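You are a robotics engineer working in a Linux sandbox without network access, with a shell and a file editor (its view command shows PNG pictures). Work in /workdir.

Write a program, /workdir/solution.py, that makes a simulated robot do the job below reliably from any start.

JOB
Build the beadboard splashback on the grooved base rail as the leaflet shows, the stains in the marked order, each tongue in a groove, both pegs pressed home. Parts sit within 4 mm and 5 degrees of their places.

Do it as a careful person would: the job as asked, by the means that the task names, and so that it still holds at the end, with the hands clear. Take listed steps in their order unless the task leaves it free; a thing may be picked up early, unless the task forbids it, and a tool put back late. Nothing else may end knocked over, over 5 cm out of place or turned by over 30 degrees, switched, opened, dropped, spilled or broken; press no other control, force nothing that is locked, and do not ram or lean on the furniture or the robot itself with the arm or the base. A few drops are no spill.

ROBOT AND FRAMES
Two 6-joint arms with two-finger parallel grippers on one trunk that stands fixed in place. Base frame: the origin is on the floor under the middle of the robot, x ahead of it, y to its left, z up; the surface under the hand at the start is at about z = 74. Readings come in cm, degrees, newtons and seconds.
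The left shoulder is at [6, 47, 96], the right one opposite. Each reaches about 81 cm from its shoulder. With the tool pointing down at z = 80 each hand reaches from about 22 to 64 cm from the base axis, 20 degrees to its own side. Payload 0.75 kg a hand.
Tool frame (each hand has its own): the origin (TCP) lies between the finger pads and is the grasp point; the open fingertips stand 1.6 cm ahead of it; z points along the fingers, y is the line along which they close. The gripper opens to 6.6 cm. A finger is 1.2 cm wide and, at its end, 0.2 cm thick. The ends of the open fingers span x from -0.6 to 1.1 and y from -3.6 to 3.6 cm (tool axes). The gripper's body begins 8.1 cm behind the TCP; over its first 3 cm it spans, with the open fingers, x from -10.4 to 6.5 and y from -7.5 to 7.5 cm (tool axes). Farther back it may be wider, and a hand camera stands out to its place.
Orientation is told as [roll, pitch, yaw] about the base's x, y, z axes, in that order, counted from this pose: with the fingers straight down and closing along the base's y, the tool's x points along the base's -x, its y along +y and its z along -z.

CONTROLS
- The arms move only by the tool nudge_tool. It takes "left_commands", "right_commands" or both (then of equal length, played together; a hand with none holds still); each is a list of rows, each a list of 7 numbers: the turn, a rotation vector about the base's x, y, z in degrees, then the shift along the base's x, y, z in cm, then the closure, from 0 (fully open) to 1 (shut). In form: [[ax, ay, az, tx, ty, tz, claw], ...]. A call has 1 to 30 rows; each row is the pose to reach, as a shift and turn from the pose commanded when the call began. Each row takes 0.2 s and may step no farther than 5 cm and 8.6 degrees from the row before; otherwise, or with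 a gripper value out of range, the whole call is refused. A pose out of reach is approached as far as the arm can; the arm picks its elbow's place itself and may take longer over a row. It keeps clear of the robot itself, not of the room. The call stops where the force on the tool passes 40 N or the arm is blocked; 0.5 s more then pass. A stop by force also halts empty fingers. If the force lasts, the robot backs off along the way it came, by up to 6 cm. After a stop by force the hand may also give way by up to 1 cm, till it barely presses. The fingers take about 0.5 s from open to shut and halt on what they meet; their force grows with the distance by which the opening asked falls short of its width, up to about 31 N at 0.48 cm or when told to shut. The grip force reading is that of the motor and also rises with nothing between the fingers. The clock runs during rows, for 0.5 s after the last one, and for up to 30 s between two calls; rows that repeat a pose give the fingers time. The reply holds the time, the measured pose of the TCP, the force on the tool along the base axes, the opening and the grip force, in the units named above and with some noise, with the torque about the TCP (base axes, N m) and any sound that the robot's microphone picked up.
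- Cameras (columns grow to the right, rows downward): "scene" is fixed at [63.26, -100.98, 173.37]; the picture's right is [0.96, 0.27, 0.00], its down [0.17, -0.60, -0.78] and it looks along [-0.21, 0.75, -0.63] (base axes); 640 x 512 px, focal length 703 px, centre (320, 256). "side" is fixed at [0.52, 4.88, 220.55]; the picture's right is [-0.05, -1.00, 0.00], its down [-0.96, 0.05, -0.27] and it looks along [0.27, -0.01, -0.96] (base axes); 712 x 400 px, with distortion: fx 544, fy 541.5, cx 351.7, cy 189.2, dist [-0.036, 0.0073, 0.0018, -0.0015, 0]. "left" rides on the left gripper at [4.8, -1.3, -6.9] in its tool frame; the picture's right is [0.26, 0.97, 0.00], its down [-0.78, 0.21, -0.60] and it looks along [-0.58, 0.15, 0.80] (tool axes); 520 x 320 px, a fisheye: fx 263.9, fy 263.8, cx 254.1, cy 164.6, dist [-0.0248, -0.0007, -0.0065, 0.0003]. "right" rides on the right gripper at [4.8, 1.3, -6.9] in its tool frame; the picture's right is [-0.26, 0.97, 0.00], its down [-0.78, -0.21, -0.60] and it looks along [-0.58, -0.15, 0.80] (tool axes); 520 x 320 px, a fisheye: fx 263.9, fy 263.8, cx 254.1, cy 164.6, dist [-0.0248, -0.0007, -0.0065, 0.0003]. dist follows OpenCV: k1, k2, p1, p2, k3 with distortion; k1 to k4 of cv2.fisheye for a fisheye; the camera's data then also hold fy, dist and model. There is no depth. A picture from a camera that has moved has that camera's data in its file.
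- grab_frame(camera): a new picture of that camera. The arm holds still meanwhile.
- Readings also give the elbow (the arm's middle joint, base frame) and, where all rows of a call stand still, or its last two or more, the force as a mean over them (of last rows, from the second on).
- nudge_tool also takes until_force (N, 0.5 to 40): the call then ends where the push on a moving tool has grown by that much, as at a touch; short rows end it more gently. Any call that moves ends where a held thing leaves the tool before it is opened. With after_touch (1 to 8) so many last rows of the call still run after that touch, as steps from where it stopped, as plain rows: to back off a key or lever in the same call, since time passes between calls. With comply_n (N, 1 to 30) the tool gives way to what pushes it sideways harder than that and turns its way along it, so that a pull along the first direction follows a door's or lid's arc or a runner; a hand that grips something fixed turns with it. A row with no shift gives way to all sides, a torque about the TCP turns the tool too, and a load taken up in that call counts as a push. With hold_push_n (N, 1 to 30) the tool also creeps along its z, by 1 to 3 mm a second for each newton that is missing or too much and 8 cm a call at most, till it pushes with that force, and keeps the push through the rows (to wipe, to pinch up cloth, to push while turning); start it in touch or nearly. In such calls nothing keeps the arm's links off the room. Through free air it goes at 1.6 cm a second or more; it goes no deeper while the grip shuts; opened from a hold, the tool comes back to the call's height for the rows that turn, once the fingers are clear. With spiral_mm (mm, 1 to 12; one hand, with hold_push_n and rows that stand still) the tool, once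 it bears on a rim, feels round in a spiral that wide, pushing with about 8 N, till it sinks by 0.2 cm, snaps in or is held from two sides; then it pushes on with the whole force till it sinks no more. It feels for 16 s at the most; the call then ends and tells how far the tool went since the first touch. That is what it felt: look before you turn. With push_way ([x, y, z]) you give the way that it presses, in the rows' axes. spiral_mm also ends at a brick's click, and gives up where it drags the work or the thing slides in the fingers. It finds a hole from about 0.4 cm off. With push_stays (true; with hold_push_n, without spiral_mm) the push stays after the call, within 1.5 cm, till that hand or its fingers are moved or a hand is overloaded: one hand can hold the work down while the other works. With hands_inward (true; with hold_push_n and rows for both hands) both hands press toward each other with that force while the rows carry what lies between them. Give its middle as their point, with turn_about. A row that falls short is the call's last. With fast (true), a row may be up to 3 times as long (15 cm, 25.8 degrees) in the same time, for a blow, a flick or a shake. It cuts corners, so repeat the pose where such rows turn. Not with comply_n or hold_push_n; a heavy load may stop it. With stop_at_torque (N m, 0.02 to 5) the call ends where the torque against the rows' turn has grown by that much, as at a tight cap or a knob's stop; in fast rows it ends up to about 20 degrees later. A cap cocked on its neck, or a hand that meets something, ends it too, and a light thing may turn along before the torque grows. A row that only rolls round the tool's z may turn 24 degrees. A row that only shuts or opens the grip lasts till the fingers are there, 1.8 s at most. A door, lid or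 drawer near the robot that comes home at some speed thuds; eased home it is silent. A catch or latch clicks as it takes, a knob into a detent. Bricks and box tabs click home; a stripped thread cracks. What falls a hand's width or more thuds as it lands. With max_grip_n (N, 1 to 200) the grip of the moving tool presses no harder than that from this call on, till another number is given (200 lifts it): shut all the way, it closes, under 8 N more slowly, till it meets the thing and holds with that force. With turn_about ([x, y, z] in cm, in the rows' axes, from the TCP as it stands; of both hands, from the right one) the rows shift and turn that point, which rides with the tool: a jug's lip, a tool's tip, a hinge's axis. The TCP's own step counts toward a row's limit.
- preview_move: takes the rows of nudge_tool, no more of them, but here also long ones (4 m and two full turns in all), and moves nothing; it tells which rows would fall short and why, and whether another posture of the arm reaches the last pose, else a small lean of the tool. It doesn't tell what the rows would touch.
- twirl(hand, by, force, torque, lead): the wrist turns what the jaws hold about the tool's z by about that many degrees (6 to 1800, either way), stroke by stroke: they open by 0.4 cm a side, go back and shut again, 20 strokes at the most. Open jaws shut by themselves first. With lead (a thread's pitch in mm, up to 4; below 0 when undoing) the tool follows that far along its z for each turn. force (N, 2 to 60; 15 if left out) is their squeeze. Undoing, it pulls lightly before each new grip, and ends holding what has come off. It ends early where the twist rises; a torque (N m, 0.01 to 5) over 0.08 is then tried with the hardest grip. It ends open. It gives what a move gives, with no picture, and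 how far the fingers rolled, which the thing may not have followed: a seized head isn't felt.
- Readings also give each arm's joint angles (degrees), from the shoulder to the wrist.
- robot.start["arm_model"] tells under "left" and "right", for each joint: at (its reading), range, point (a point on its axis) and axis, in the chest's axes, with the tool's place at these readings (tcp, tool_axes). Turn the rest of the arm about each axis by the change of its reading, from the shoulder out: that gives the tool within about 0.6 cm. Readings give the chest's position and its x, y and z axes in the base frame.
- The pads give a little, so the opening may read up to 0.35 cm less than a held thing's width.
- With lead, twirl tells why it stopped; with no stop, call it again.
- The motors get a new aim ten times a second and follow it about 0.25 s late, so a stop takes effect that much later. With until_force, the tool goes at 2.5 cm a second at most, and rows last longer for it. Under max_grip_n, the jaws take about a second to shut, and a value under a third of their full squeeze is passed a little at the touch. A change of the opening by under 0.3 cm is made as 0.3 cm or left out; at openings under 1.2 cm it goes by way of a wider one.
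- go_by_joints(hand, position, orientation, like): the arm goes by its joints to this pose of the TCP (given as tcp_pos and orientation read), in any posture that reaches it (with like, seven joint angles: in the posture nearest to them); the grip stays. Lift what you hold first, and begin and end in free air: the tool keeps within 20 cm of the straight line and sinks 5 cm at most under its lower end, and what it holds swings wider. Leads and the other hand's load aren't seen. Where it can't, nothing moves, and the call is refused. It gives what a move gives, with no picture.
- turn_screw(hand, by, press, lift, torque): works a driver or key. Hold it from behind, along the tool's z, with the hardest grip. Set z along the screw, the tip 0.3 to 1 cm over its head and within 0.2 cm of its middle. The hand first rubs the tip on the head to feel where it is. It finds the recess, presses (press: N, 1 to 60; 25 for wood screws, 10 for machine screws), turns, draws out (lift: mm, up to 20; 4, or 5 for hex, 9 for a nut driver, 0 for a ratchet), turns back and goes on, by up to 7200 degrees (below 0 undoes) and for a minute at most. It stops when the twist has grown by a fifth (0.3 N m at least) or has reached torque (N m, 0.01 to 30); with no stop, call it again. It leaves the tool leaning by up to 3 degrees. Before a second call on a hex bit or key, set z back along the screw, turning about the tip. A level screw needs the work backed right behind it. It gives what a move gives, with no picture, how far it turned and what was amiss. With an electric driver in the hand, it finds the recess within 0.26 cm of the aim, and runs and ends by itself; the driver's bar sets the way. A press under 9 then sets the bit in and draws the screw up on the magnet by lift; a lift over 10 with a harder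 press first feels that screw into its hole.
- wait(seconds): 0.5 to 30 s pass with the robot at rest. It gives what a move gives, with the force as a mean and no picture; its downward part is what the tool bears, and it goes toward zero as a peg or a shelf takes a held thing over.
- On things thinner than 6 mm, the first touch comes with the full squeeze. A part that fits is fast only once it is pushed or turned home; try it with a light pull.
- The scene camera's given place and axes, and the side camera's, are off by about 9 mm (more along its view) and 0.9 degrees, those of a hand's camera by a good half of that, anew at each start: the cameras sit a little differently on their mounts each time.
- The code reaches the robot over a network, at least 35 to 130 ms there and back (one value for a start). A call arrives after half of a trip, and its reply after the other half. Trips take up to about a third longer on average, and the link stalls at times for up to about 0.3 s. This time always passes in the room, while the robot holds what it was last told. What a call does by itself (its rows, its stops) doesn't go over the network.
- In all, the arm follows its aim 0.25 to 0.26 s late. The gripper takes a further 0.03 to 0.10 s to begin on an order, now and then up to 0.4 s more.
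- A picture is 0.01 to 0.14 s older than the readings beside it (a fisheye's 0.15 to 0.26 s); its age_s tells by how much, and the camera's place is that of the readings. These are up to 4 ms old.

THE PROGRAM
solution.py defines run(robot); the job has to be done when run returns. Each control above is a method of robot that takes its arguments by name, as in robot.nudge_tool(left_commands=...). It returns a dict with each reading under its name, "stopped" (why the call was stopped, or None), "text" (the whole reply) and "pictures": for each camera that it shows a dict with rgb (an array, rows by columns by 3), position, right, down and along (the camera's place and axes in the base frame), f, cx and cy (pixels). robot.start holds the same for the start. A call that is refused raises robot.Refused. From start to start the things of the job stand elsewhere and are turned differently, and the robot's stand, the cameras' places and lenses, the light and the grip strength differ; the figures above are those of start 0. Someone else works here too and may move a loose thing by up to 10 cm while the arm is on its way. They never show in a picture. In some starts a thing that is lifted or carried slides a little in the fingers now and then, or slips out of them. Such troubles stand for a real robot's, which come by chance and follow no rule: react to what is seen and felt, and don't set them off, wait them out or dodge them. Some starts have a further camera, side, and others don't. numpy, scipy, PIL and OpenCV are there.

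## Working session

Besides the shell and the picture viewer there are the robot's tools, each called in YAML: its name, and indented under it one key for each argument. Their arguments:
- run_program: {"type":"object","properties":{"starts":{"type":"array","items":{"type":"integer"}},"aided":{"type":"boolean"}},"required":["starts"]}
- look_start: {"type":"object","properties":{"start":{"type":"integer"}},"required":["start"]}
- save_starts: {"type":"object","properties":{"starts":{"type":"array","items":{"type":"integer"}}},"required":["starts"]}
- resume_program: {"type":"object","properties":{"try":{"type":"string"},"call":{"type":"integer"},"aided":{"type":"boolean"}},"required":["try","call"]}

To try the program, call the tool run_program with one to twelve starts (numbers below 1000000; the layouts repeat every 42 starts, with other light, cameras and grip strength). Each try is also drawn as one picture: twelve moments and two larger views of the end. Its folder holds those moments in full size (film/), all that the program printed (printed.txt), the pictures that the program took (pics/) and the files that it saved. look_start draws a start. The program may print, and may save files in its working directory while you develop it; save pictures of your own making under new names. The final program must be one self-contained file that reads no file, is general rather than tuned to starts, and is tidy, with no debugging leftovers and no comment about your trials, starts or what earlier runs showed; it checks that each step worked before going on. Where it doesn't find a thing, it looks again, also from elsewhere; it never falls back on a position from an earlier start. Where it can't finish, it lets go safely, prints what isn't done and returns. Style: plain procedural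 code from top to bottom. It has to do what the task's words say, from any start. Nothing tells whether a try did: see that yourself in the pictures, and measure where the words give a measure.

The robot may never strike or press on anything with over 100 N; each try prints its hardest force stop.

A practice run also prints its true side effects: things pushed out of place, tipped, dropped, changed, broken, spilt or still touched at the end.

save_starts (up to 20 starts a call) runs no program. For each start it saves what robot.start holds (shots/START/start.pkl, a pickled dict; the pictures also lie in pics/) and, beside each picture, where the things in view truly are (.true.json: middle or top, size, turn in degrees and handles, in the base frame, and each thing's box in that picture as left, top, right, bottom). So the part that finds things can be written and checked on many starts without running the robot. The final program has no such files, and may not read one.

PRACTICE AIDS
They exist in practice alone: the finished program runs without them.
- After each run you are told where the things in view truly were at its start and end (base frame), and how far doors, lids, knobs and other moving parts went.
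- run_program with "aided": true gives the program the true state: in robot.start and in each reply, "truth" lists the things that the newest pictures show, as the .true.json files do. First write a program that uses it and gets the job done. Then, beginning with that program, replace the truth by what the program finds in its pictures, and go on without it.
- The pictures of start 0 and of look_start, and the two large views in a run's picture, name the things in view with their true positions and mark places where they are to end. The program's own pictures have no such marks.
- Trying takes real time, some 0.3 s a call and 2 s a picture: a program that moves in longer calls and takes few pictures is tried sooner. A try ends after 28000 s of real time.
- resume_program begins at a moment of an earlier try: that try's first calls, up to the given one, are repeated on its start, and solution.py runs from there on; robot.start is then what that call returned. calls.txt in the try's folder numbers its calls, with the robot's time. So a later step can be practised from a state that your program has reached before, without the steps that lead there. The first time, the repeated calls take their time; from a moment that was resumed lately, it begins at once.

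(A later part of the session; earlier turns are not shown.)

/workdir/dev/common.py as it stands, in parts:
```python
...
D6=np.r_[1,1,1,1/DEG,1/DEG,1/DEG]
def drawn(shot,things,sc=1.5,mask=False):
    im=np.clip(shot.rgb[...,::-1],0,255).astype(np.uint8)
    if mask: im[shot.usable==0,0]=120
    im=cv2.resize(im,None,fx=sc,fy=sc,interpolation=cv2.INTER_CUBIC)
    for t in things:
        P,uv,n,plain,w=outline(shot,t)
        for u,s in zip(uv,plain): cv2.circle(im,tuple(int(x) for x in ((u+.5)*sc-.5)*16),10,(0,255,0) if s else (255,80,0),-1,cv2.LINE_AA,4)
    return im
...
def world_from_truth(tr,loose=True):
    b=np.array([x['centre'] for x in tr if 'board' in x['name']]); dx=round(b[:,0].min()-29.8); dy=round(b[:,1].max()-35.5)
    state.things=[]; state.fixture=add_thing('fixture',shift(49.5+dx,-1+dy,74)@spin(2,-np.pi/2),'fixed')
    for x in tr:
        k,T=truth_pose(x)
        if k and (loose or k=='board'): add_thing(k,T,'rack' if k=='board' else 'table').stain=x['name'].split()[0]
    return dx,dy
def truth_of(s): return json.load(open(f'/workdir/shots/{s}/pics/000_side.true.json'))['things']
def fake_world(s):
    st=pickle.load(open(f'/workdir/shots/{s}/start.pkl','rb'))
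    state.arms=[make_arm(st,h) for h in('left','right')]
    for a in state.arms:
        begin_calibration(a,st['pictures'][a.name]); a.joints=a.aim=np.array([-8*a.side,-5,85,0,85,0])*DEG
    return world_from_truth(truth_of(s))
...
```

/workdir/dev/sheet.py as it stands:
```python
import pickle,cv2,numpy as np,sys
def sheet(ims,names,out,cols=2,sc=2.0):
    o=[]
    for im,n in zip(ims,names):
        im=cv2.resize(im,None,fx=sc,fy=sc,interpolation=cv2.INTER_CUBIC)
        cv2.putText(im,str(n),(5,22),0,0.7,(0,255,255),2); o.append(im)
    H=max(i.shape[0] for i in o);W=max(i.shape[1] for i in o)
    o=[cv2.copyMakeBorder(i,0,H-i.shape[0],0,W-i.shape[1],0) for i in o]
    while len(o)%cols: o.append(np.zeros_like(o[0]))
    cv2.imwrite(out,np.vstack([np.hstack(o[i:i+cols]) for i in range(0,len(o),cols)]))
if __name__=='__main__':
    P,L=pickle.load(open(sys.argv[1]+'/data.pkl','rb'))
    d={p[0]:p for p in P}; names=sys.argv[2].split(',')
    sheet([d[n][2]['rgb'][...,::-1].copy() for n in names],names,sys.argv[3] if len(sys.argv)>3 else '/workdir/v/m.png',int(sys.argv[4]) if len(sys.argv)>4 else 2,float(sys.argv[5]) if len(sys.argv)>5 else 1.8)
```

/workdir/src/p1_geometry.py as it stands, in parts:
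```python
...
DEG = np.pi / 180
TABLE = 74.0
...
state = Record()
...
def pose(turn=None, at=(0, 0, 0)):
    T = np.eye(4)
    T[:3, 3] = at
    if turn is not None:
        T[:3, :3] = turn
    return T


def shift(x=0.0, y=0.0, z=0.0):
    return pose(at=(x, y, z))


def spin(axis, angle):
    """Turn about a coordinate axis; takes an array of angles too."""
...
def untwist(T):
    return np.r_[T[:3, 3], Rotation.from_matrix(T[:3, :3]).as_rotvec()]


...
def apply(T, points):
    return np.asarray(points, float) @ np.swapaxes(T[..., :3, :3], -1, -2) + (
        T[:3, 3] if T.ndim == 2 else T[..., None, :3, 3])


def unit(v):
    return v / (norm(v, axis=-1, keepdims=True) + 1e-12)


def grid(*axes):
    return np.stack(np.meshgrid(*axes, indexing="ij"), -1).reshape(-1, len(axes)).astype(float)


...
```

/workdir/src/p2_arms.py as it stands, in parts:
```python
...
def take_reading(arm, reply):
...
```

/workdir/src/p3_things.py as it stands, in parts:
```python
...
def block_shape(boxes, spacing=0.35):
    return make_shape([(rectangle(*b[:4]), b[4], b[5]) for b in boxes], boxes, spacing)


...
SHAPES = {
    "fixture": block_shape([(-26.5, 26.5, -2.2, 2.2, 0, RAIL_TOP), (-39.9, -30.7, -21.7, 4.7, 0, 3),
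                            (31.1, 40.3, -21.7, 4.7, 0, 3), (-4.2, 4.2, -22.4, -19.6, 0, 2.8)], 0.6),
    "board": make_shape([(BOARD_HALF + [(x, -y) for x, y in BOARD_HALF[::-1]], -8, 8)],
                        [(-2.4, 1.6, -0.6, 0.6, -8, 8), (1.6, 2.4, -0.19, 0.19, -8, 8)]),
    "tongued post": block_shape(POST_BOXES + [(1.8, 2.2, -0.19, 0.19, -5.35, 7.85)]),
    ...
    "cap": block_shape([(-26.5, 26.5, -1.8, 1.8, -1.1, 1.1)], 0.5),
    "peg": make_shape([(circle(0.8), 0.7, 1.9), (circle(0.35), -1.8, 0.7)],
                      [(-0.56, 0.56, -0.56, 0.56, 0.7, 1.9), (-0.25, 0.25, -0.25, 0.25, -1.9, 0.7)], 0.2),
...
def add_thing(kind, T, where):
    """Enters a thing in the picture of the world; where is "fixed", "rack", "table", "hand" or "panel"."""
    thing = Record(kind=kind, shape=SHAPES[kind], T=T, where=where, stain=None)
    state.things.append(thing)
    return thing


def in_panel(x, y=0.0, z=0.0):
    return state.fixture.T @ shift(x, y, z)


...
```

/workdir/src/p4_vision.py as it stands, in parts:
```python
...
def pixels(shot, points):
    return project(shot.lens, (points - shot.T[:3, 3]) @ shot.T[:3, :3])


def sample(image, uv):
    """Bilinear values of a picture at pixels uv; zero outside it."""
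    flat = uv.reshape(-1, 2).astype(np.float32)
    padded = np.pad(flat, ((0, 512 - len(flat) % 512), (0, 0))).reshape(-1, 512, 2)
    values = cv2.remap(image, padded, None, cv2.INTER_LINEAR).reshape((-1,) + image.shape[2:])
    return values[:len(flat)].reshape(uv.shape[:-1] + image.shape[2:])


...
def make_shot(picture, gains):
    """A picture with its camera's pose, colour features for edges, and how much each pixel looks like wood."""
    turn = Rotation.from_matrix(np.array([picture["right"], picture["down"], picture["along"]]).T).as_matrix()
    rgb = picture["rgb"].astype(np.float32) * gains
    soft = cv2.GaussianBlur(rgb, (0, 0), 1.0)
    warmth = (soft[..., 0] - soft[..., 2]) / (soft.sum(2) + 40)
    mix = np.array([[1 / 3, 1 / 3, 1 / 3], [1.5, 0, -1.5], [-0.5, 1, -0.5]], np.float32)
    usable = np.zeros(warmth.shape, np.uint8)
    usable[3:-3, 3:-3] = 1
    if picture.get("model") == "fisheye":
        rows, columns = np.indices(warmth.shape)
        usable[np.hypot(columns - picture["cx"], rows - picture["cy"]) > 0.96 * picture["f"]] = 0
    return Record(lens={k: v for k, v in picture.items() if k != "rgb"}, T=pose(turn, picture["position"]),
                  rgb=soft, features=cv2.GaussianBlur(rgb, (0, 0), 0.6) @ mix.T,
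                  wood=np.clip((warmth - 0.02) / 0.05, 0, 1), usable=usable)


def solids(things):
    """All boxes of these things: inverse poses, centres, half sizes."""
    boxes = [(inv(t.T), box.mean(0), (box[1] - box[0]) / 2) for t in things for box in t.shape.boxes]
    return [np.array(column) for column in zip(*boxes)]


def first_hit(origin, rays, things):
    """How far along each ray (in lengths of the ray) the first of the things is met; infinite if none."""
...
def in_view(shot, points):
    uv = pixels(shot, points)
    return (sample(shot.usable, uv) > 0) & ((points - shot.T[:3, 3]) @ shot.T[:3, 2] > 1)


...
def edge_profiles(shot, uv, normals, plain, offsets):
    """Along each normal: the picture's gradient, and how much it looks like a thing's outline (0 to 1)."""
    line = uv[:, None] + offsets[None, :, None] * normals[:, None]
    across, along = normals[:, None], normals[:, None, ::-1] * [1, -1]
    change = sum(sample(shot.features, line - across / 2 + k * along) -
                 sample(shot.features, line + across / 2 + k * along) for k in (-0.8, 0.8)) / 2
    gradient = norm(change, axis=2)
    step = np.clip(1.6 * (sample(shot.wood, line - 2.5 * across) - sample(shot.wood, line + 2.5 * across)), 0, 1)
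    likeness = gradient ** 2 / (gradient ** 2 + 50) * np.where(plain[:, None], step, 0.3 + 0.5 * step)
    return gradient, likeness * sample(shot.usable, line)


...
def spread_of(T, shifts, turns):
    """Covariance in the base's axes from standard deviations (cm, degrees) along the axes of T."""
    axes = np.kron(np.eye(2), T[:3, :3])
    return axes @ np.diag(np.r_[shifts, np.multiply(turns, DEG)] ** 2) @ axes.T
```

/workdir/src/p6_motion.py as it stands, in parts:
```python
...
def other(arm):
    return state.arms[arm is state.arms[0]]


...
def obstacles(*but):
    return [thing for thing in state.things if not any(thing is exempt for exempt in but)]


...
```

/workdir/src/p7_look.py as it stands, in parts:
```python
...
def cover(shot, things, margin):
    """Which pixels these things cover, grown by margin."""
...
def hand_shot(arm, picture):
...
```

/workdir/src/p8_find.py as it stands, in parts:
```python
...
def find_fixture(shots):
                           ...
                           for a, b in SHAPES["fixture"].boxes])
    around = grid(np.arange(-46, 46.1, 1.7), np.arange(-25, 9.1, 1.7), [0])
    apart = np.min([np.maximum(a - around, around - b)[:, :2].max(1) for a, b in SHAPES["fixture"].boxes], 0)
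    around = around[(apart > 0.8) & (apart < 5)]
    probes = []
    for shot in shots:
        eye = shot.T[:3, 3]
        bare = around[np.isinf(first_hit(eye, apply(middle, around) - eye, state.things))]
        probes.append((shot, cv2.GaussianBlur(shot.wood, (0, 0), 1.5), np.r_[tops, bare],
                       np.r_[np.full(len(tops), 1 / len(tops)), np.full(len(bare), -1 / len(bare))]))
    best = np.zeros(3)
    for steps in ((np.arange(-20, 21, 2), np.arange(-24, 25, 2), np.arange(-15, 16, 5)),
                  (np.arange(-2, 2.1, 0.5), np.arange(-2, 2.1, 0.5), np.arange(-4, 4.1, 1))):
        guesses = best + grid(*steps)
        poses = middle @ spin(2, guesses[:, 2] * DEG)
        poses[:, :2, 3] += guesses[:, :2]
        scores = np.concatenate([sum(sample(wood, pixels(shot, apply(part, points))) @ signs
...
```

View /workdir/v/m.png

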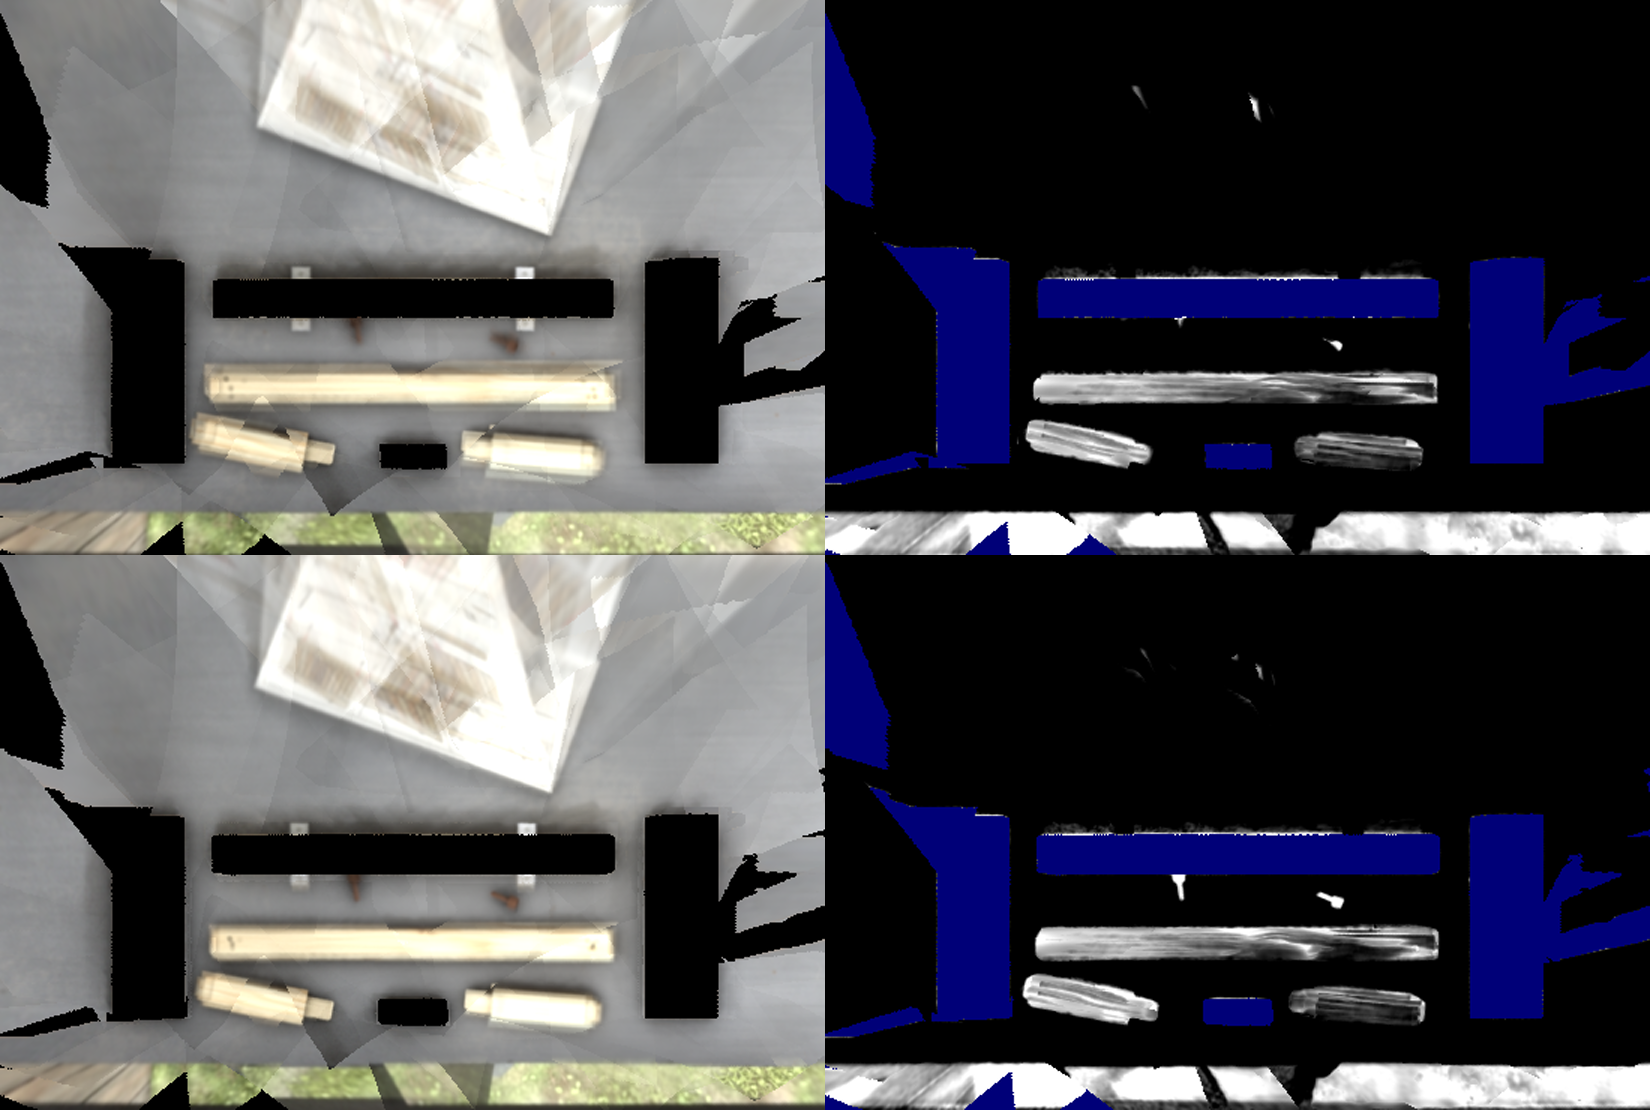

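```bash
cd /workdir; cat > dev/t16.py <<'EOF'
exec(open('/workdir/dev/common.py').read())
shots=pickle.load(open('runs/010_start0/shots.pkl','rb')); world_from_truth(truth_of(0))
cap=[t for t in state.things if t.kind=='cap'][0]
def stats(s,tag):
    P=apply(state.fixture.T,grid(np.arange(-46,46,1.),np.arange(-26,6,1.),[0])); uv=pixels(s,P)
    ok=(sample((s.usable*~cover(s,state.things,.6)).astype(np.uint8),uv)>0)&((P-s.T[:3,3])@s.T[:3,2]>1)
    c=sample(s.rgb,uv)[ok]; w=(c[:,0]-c[:,2])/(c.sum(1)+40)
    cap=[t for t in state.things if t.kind=='cap'][0]
    Q=apply(cap.T,grid(np.arange(-23,23,.5),[-1,0,1],[1.1])); k=in_view(s,Q); d=sample(s.rgb,pixels(s,Q))[k]
    o=f'{tag} table {np.percentile(c.mean(1),[2,50,98]).round()} warm {np.percentile(w,[2,50,98]).round(3)*100}'
    if len(d)>5: wd=(d[:,0]-d[:,2])/(d.sum(1)+40); o+=f' cap {np.percentile(d.mean(1),[5,50,95]).round()} warm {np.percentile(wd,[5,50,95]).round(3)*100}'
    print(o)
for i,s in enumerate(shots): stats(s,i)
for n in range(0,46,2):
    fake_world(n); st=pickle.load(open(f'/workdir/shots/{n}/start.pkl','rb'))
    a=state.arms[n//2%2]; take_reading(a,st); o=other(a); take_reading(o,st)
    stats(hand_shot(a,st['pictures'][a.name]),f's{n}')
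EOF
python3 dev/t16.py
```

```text
0 table [ 54.  92. 105.] warm [-0.6  0.   1.6] cap [166. 181. 186.] warm [5.1 6.7 9.2]
1 table [ 65. 105. 124.] warm [-0.8 -0.   1.7] cap [184. 202. 208.] warm [3.9 6.1 9.1]
2 table [ 68. 100. 119.] warm [-0.8 -0.2  0.8] cap [193. 200. 205.] warm [5.3 6.3 7.6]
3 table [ 66. 116. 139.] warm [-0.8  0.1  2.8] cap [210. 224. 232.] warm [2.9 5.1 7.4]
4 table [ 51.  95. 115.] warm [-0.7  0.2  2.5] cap [170. 193. 207.] warm [5.1 7.4 9.7]
5 table [ 60.  98. 116.] warm [-0.7 -0.1  1.6] cap [174. 191. 205.] warm [5.2 7.1 9.1]
6 table [57. 83. 99.] warm [-0.7 -0.1  1.1] cap [158. 168. 176.] warm [7.5 8.4 9.8]
7 table [ 61.  94. 111.] warm [-0.7  0.1  1.4] cap [172. 188. 198.] warm [ 6.2  7.7 11.3]
8 table [ 61. 103. 126.] warm [-0.6  0.3  2.2] cap [180. 205. 213.] warm [ 4.9  6.7 11.4]
9 table [ 81. 118. 139.] warm [-0.9  0.2  1.3] cap [205. 220. 231.] warm [4.2 5.9 9.7]
10 table [ 77. 124. 142.] warm [-0.5  0.3  2.6] cap [219. 239. 243.] warm [2.6 3.9 8.9]
11 table [ 66. 116. 155.] warm [-0.3  0.4  2.8] cap [214. 236. 244.] warm [2.3 4.1 9.9]
12 table [ 72. 118. 138.] warm [-0.5  0.2  2.3] cap [209. 224. 238.] warm [3.6 6.1 9.7]
13 table [ 76.  96. 116.] warm [-0.3  0.2  1. ] cap [163. 188. 196.] warm [ 6.5  7.2 12.3]
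s0 table [ 54.  92. 105.] warm [-0.6  0.   1.6] cap [166. 181. 186.] warm [5.1 6.7 9.2]
s2 table [ 55.  88. 109.] warm [-1.   0.   1.3] cap [147. 167. 175.] warm [ 6.9  8.2 12.1]
s4 table [49. 75. 90.] warm [-1.1 -0.4  0.7] cap [146. 157. 168.] warm [ 7.   8.3 11.1]
s6 table [ 67.  98. 111.] warm [-0.5 -0.1  0.8] cap [174. 179. 183.] warm [7.6 8.5 9.2]
s8 table [ 66.  91. 104.] warm [-0.8  0.   1.1] cap [157. 176. 183.] warm [ 7.2  8.5 12.1]
s10 table [ 50.  81. 100.] warm [-0.9  0.1  1.5] cap [152. 169. 176.] warm [ 7.1  8.3 12. ]
s12 table [58. 85. 97.] warm [-0.6 -0.1  0.9] cap [161. 174. 180.] warm [ 6.9  8.  10. ]
s14 table [ 64. 106. 115.] warm [-0.5 -0.1  1.3] cap [160. 176. 187.] warm [ 6.9  8.5 11.2]
s16 table [ 86. 120. 135.] warm [-0.6  0.1  1.3] cap [ 79. 212. 220.] warm [-0.6  6.2  7.5]
s18 table [47. 71. 82.] warm [-1.  -0.3  0.5] cap [120. 136. 144.] warm [ 7.1  8.6 11.9]
s20 table [109. 176. 207.] warm [-1.  -0.2  2. ] cap [246. 254. 255.] warm [-2.1 -2.   1.1]
s22 table [ 71. 103. 119.] warm [-0.7  0.1  1.1] cap [149. 187. 196.] warm [ 7.9  8.9 10.3]
s24 table [ 74. 101. 118.] warm [-0.8 -0.   0.8] cap [171. 186. 202.] warm [ 6.2  8.1 10.1]
s26 table [ 63.  95. 107.] warm [-0.5 -0.   1. ] cap [162. 175. 184.] warm [ 7.5  8.7 11.6]
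s28 table [ 57.  89. 100.] warm [-0.7 -0.2  1. ] cap [162. 175. 191.] warm [ 6.9  8.3 11.2]
s30 table [57. 85. 94.] warm [-0.9 -0.3  0.7] cap [108. 143. 154.] warm [ 7.5  8.9 11.7]
s32 table [50. 72. 82.] warm [-1.  -0.2  1. ] cap [115. 129. 134.] warm [5.3 7.1 9.8]
s34 table [ 80. 117. 134.] warm [-0.8 -0.1  1. ] cap [201. 221. 228.] warm [ 6.5  7.7 11. ]
s36 table [ 72. 106. 122.] warm [-0.6  0.   1. ] cap [177. 197. 204.] warm [ 6.6  8.  10.5]
s38 table [48. 83. 94.] warm [-1.  -0.2  1.1] cap [110. 154. 163.] warm [ 6.5  8.4 12. ]
s40 table [ 85. 125. 144.] warm [-0.7  0.1  1.6] cap [216. 232. 239.] warm [ 5.5  7.1 10.4]
s42 table [49. 76. 92.] warm [-0.6  0.1  1.1] cap [148. 162. 170.] warm [ 7.6  8.9 11.9]
s44 table [101. 153. 172.] warm [-0.6 -0.1  0.8] cap [242. 248. 251.] warm [5.9 6.7 7.7]
```

```bash
cd /workdir; python3 - <<'EOF'
p='src/p4_vision.py'; s=open(p).read()
a=s.index('    return Record(lens={k: v'); b=s.index('def solids')
s=s[:a]+'''    shot = Record(lens={k: v for k, v in picture.items() if k != "rgb"}, T=pose(turn, picture["position"]),
                  rgb=soft, features=cv2.GaussianBlur(rgb, (0, 0), 0.6) @ mix.T,
                  wood=np.clip((warmth - 0.02) / 0.05, 0, 1), usable=usable)
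    spots = grid(np.arange(32, 66, 1.5), np.arange(-45, 45, 1.5), [TABLE])
    uv = pixels(shot, spots[in_view(shot, spots)])
    greys = sample(soft.mean(2), uv)[sample(shot.wood, uv) < 0.2]
    level = np.median(greys) if len(greys) > 40 else 110.0
    bright = (soft.mean(2) - min(1.4 * level, 0.55 * level + 115)) / min(0.3 * level, 0.3 * (255 - level))
    shot.solid = np.maximum(shot.wood, np.clip(bright, 0, 1)).astype(np.float32)
    return shot


'''+s[b:]
s=s.replace('''    """A picture with its camera's pose, colour features for edges, and how much each pixel looks like wood."""''','''    """A picture with its camera's pose, colour features, and how much each pixel looks like wood or unlike the table."""''')
s=s.replace('''    step = np.clip(1.6 * (sample(shot.wood, line - 2.5 * across) - sample(shot.wood, line + 2.5 * across)), 0, 1)
    likeness = gradient ** 2 / (gradient ** 2 + 50) * np.where(plain[:, None], step, 0.3 + 0.5 * step)
''','''    solid, wood = (np.clip(1.6 * (sample(image, line - 2.5 * across) - sample(image, line + 2.5 * across)), 0, 1)
                   for image in (shot.solid, shot.wood))
    likeness = gradient ** 2 / (gradient ** 2 + 50) * np.where(plain[:, None], solid, 0.3 + 0.5 * wood)
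''')
open(p,'w').write(s)
p='src/p3_things.py'; s=open(p).read()
s=s.replace('''    "peg": make_shape''','''    "leaflet": block_shape([(-21, 21, 0, 0.4, 0, 32.5)], 0.8),
    "peg": make_shape''')
open(p,'w').write(s)
p='src/p8_find.py'; s=open(p).read()
s=s.replace("cv2.GaussianBlur(shot.wood, (0, 0), 1.5)","cv2.GaussianBlur(shot.wood, (0, 0), 1.5)")
s+='''CELL = 0.2
MAP_X, MAP_Y = np.arange(-54, 54, CELL), np.arange(-28, 42, CELL)
POST_PRINT = [(-1.9, 1.9, -7.85, 5.35), (-1.2, 1.2, -8.85, 8.85)]
FOOTPRINTS = {"leaflet": [(-21, 21, 0, 12)], "cap": [(-26.5, 26.5, -1.8, 1.8)], "tongued post": POST_PRINT,
              "grooved post": POST_PRINT, "board": [(-2.3, 2.3, -8, 8)],
              "peg": [(-0.8, 0.8, -1.9, -0.7), (-0.35, 0.35, -0.7, 1.8)]}
LYING = spin(0, np.pi / 2)
RESTING = {"leaflet": [spin(0, -36 * DEG)], "cap": [shift(z=1.1)], "peg": [shift(z=0.8) @ LYING],
           "grooved post": [shift(z=1.3) @ LYING],
           "tongued post": [shift(z=1.3) @ LYING @ spin(2, a) @ shift(-0.1) for a in (0, np.pi)],
           "board": [shift(z=0.6) @ LYING @ spin(2, a) for a in (0, np.pi)]}


def table_map(shots):
    """The table from above, just over its top: 1 where all pictures show some unknown thing, 0 where it is bare."""
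    points = apply(state.fixture.T, grid(MAP_X, MAP_Y, [0.85]))
    filled = np.full(len(points), 2, np.float32)
    for shot in shots:
        uv = pixels(shot, points)
        seen = sample(shot.usable * ~cover(shot, state.things, 0.15), uv) > 0
        seen &= (points - shot.T[:3, 3]) @ shot.T[:3, 2] > 1
        filled[seen] = np.minimum(filled, sample(shot.solid, uv))[seen]
    return np.where(filled > 1, 0.3, filled).astype(np.float32).reshape(len(MAP_X), len(MAP_Y))


def likely_places(filled, kind, count):
    """The places and turns (with scores) at which the kind's footprint matches the map best."""
    prints = np.array(FOOTPRINTS[kind], float)
    half = int(np.hypot(abs(prints[:, :2]).max(), abs(prints[:, 2:]).max()) / CELL) + 7
    cells = grid(*2 * [np.arange(-half, half + 1) * CELL], [0])
    best, turns = np.full(filled.shape, -1.0), np.zeros(filled.shape)
    for turn in {"leaflet": np.arange(-45, 46, 3), "cap": np.arange(-90, 90, 2)}.get(kind, np.arange(0, 360, 5)) * DEG:
        x, y, _ = apply(spin(2, -turn), cells).T
        apart = np.min([np.maximum.reduce([x0 - x, x - x1, y0 - y, y - y1]) for x0, x1, y0, y1 in prints], 0)
        inside, ring = apart < -0.05, (apart > 0.15) & (apart < 0.9) & ((y < 8) | (kind != "leaflet"))
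        kernel = (inside / inside.sum() - ring / ring.sum()).reshape(2 * half + 1, -1).astype(np.float32)
        scores = cv2.filter2D(filled, -1, kernel, borderType=cv2.BORDER_CONSTANT)
        turns[scores > best], best = turn, np.maximum(best, scores)
    places = []
    for _ in range(count):
        i, j = np.unravel_index(best.argmax(), best.shape)
        places.append((in_panel(MAP_X[i], MAP_Y[j]) @ spin(2, turns[i, j]), best[i, j]))
        best[max(0, i - 12):i + 13, max(0, j - 12):j + 13] = -1
    return [(T, score) for T, score in places if score > 0.35]


def nearest_shots(shots, thing, count=6):
    """The closest pictures that show most of the thing."""
    points = apply(thing.T, thing.shape.skin)
    return sorted(shots, key=lambda s: norm(s.T[:3, 3] - thing.T[:3, 3]) / (in_view(s, points).mean() ** 2 + 0.01))[:count]


def groove_shade(shots, thing):
    """How much darker the middle of the thing's groove side is than its lips; None if no picture shows that side."""
    edge, lip = thing.shape.boxes[0, 0, 0], 0.7 * thing.shape.boxes[0, 1, 1]
    lines = [apply(thing.T, grid([edge], [y], np.arange(-5, 7, 0.5))) for y in (-lip, 0, lip)]
    shades = []
    for shot in shots:
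        eye = shot.T[:3, 3]
        seen = np.all([in_view(shot, line) & (first_hit(eye, line - eye, obstacles(thing)) > 1) for line in lines], 0)
        seen &= unit(eye - lines[1]) @ thing.T[:3, 0] * shot.lens["f"] / norm(eye - lines[1], axis=1) < -3
        low, middle, high = (np.log(sample(shot.features[..., 0], pixels(shot, line)) + 10) for line in lines)
        shades += list((np.minimum(low, high) - middle)[seen])
    return np.mean(shades) if len(shades) > 12 else None


def find_on_table(shots, kind):
    """Enters a thing of this kind that lies on the table, if the pictures show one."""
    found = []
    for place, score in likely_places(table_map(shots), kind, 2):
        for resting in RESTING[kind]:
            thing = Record(kind=kind, shape=SHAPES[kind], T=place @ resting)
            doubt = spread_of(place, (0.25, 0.25, 0.03), (0.2, 0.2, 4 if kind == "peg" else 1.2))
            fit = fit_outline(nearest_shots(shots, thing), thing, thing, doubt)
            found.append((fit.share + 0.3 * score, fit.share, thing.T))
    merit, share, T = max(found, key=lambda entry: entry[0], default=(0, 0, None))
    return add_thing(kind, T, "table") if share > 0.4 else None


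'''
open(p,'w').write(s)
EOF
cat > dev/t17.py <<'EOF'
exec(open('/workdir/dev/common.py').read())
def reshot(s):
    p=dict(s.lens); p['rgb']=s.rgb; n=make_shot(p,np.ones(3,np.float32)); s.solid=n.solid; return s
shots=[reshot(s) for s in pickle.load(open('runs/010_start0/shots.pkl','rb'))]; world_from_truth(truth_of(0),False)
_f=fit_outline
def fit_outline(sh,t,m,c):
    r=_f(sh,t,m,c); print('   ',t.kind,round(r.share,2),round(r.length),untwist(inv(state.fixture.T)@t.T)*D6); return r
m0=table_map(shots)
for k in ('leaflet','cap','tongued post','grooved post','peg','peg','peg','board'):
    t0=time.time(); print([round(s,2) for T,s in likely_places(table_map(shots),k,3)]); t=find_on_table(shots,k); print(k,t and t.T[:3,3],time.time()-t0)
    if t and 'post' in k: print(groove_shade(shots,t),groove_shade(shots,Record(T=t.T@spin(2,np.pi),shape=t.shape,kind=k))); 
sheet([drawn(s,state.things[11:],1.4) for s in shots[1::3]]+[np.dstack([(m0.T[::-1]*255).astype(np.uint8)]*3)],range(9),'v/m.png',2,1)
EOF
python3 dev/t17.py
```

```text
[np.float64(0.67), np.float64(0.59), np.float64(0.54)]
    leaflet 0.48 381 [ -1.3   15.73   0.05 -35.59   6.21 -19.86]
    leaflet 0.38 389 [ -4.32  16.83   0.05 -35.54   6.22 -19.83]
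leaflet [65.23  0.3  74.05] 1.8421239852905273
[np.float64(0.74), np.float64(0.69), np.float64(0.69)]
    cap 0.94 784 [ -0.03 -12.01   1.11   0.19  -0.02   0.05]
    cap 0.87 788 [ -2.78 -12.02   1.11   0.18  -0.04   0.05]
cap [37.49 -0.97 75.11] 4.553307294845581
[np.float64(0.82), np.float64(0.77), np.float64(0.7)]
    tongued post 0.71 500 [ 15.95 -20.28   1.28  71.26  66.06  66.14]
    tongued post 0.76 453 [ 15.95 -20.27   1.29 -67.17  72.4  -72.41]
    tongued post 0.83 392 [-19.68 -19.44   1.36  64.16 -76.81 -76.75]
    tongued post 0.64 363 [-19.68 -19.44   1.35 -73.82 -61.69  61.73]
tongued post [30.06 18.68 75.36] 2.741157054901123
-0.24069121 None
[np.float64(0.82), np.float64(0.7), np.float64(0.64)]
    grooved post 0.85 411 [ 15.95 -20.28   1.28  71.27  66.06  66.15]
    grooved post 0.65 430 [ 18.44 -20.47   1.29  67.2  -72.45 -72.48]
grooved post [ 29.22 -16.95  75.28] 2.478628635406494
None -0.22574121
[np.float64(0.88), np.float64(0.85), np.float64(0.79)]
    peg 0.82 128 [12.08 -5.88  0.79 79.02 51.26 51.25]
    peg 0.1 25 [-52.35  -4.03   0.8   75.9   57.77  57.77]
peg [ 43.62 -13.08  74.79] 2.2149574756622314
[np.float64(0.85), np.float64(0.79), np.float64(0.72)]
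    peg 0.1 25 [-52.35  -4.03   0.8   75.9   57.77  57.77]
    peg 0.78 106 [  -7.71   -4.33    0.8     8.57 -123.16 -123.14]
peg [45.17  6.71 74.8 ] 2.1367197036743164
[np.float64(0.85), np.float64(0.72), np.float64(0.67)]
    peg 0.1 25 [-52.35  -4.03   0.8   75.9   57.77  57.77]
    peg 0.05 19 [-53.61   2.38   0.8   10.71 122.03 122.03]
peg None 2.096459150314331
[np.float64(0.47), np.float64(0.44), np.float64(0.43)]
    board 0.06 90 [ -45.6     0.5     0.6     0.07 -127.25 -127.25]
    board 0.05 70 [-45.58   0.47   0.6  -90.    -0.03   0.03]
    board 0.04 91 [-50.42   1.31   0.6   75.7   58.16  58.16]
    board 0.02 66 [-50.4    1.4    0.6  -61.53  80.17 -80.17]
board None 2.5613248348236084
```

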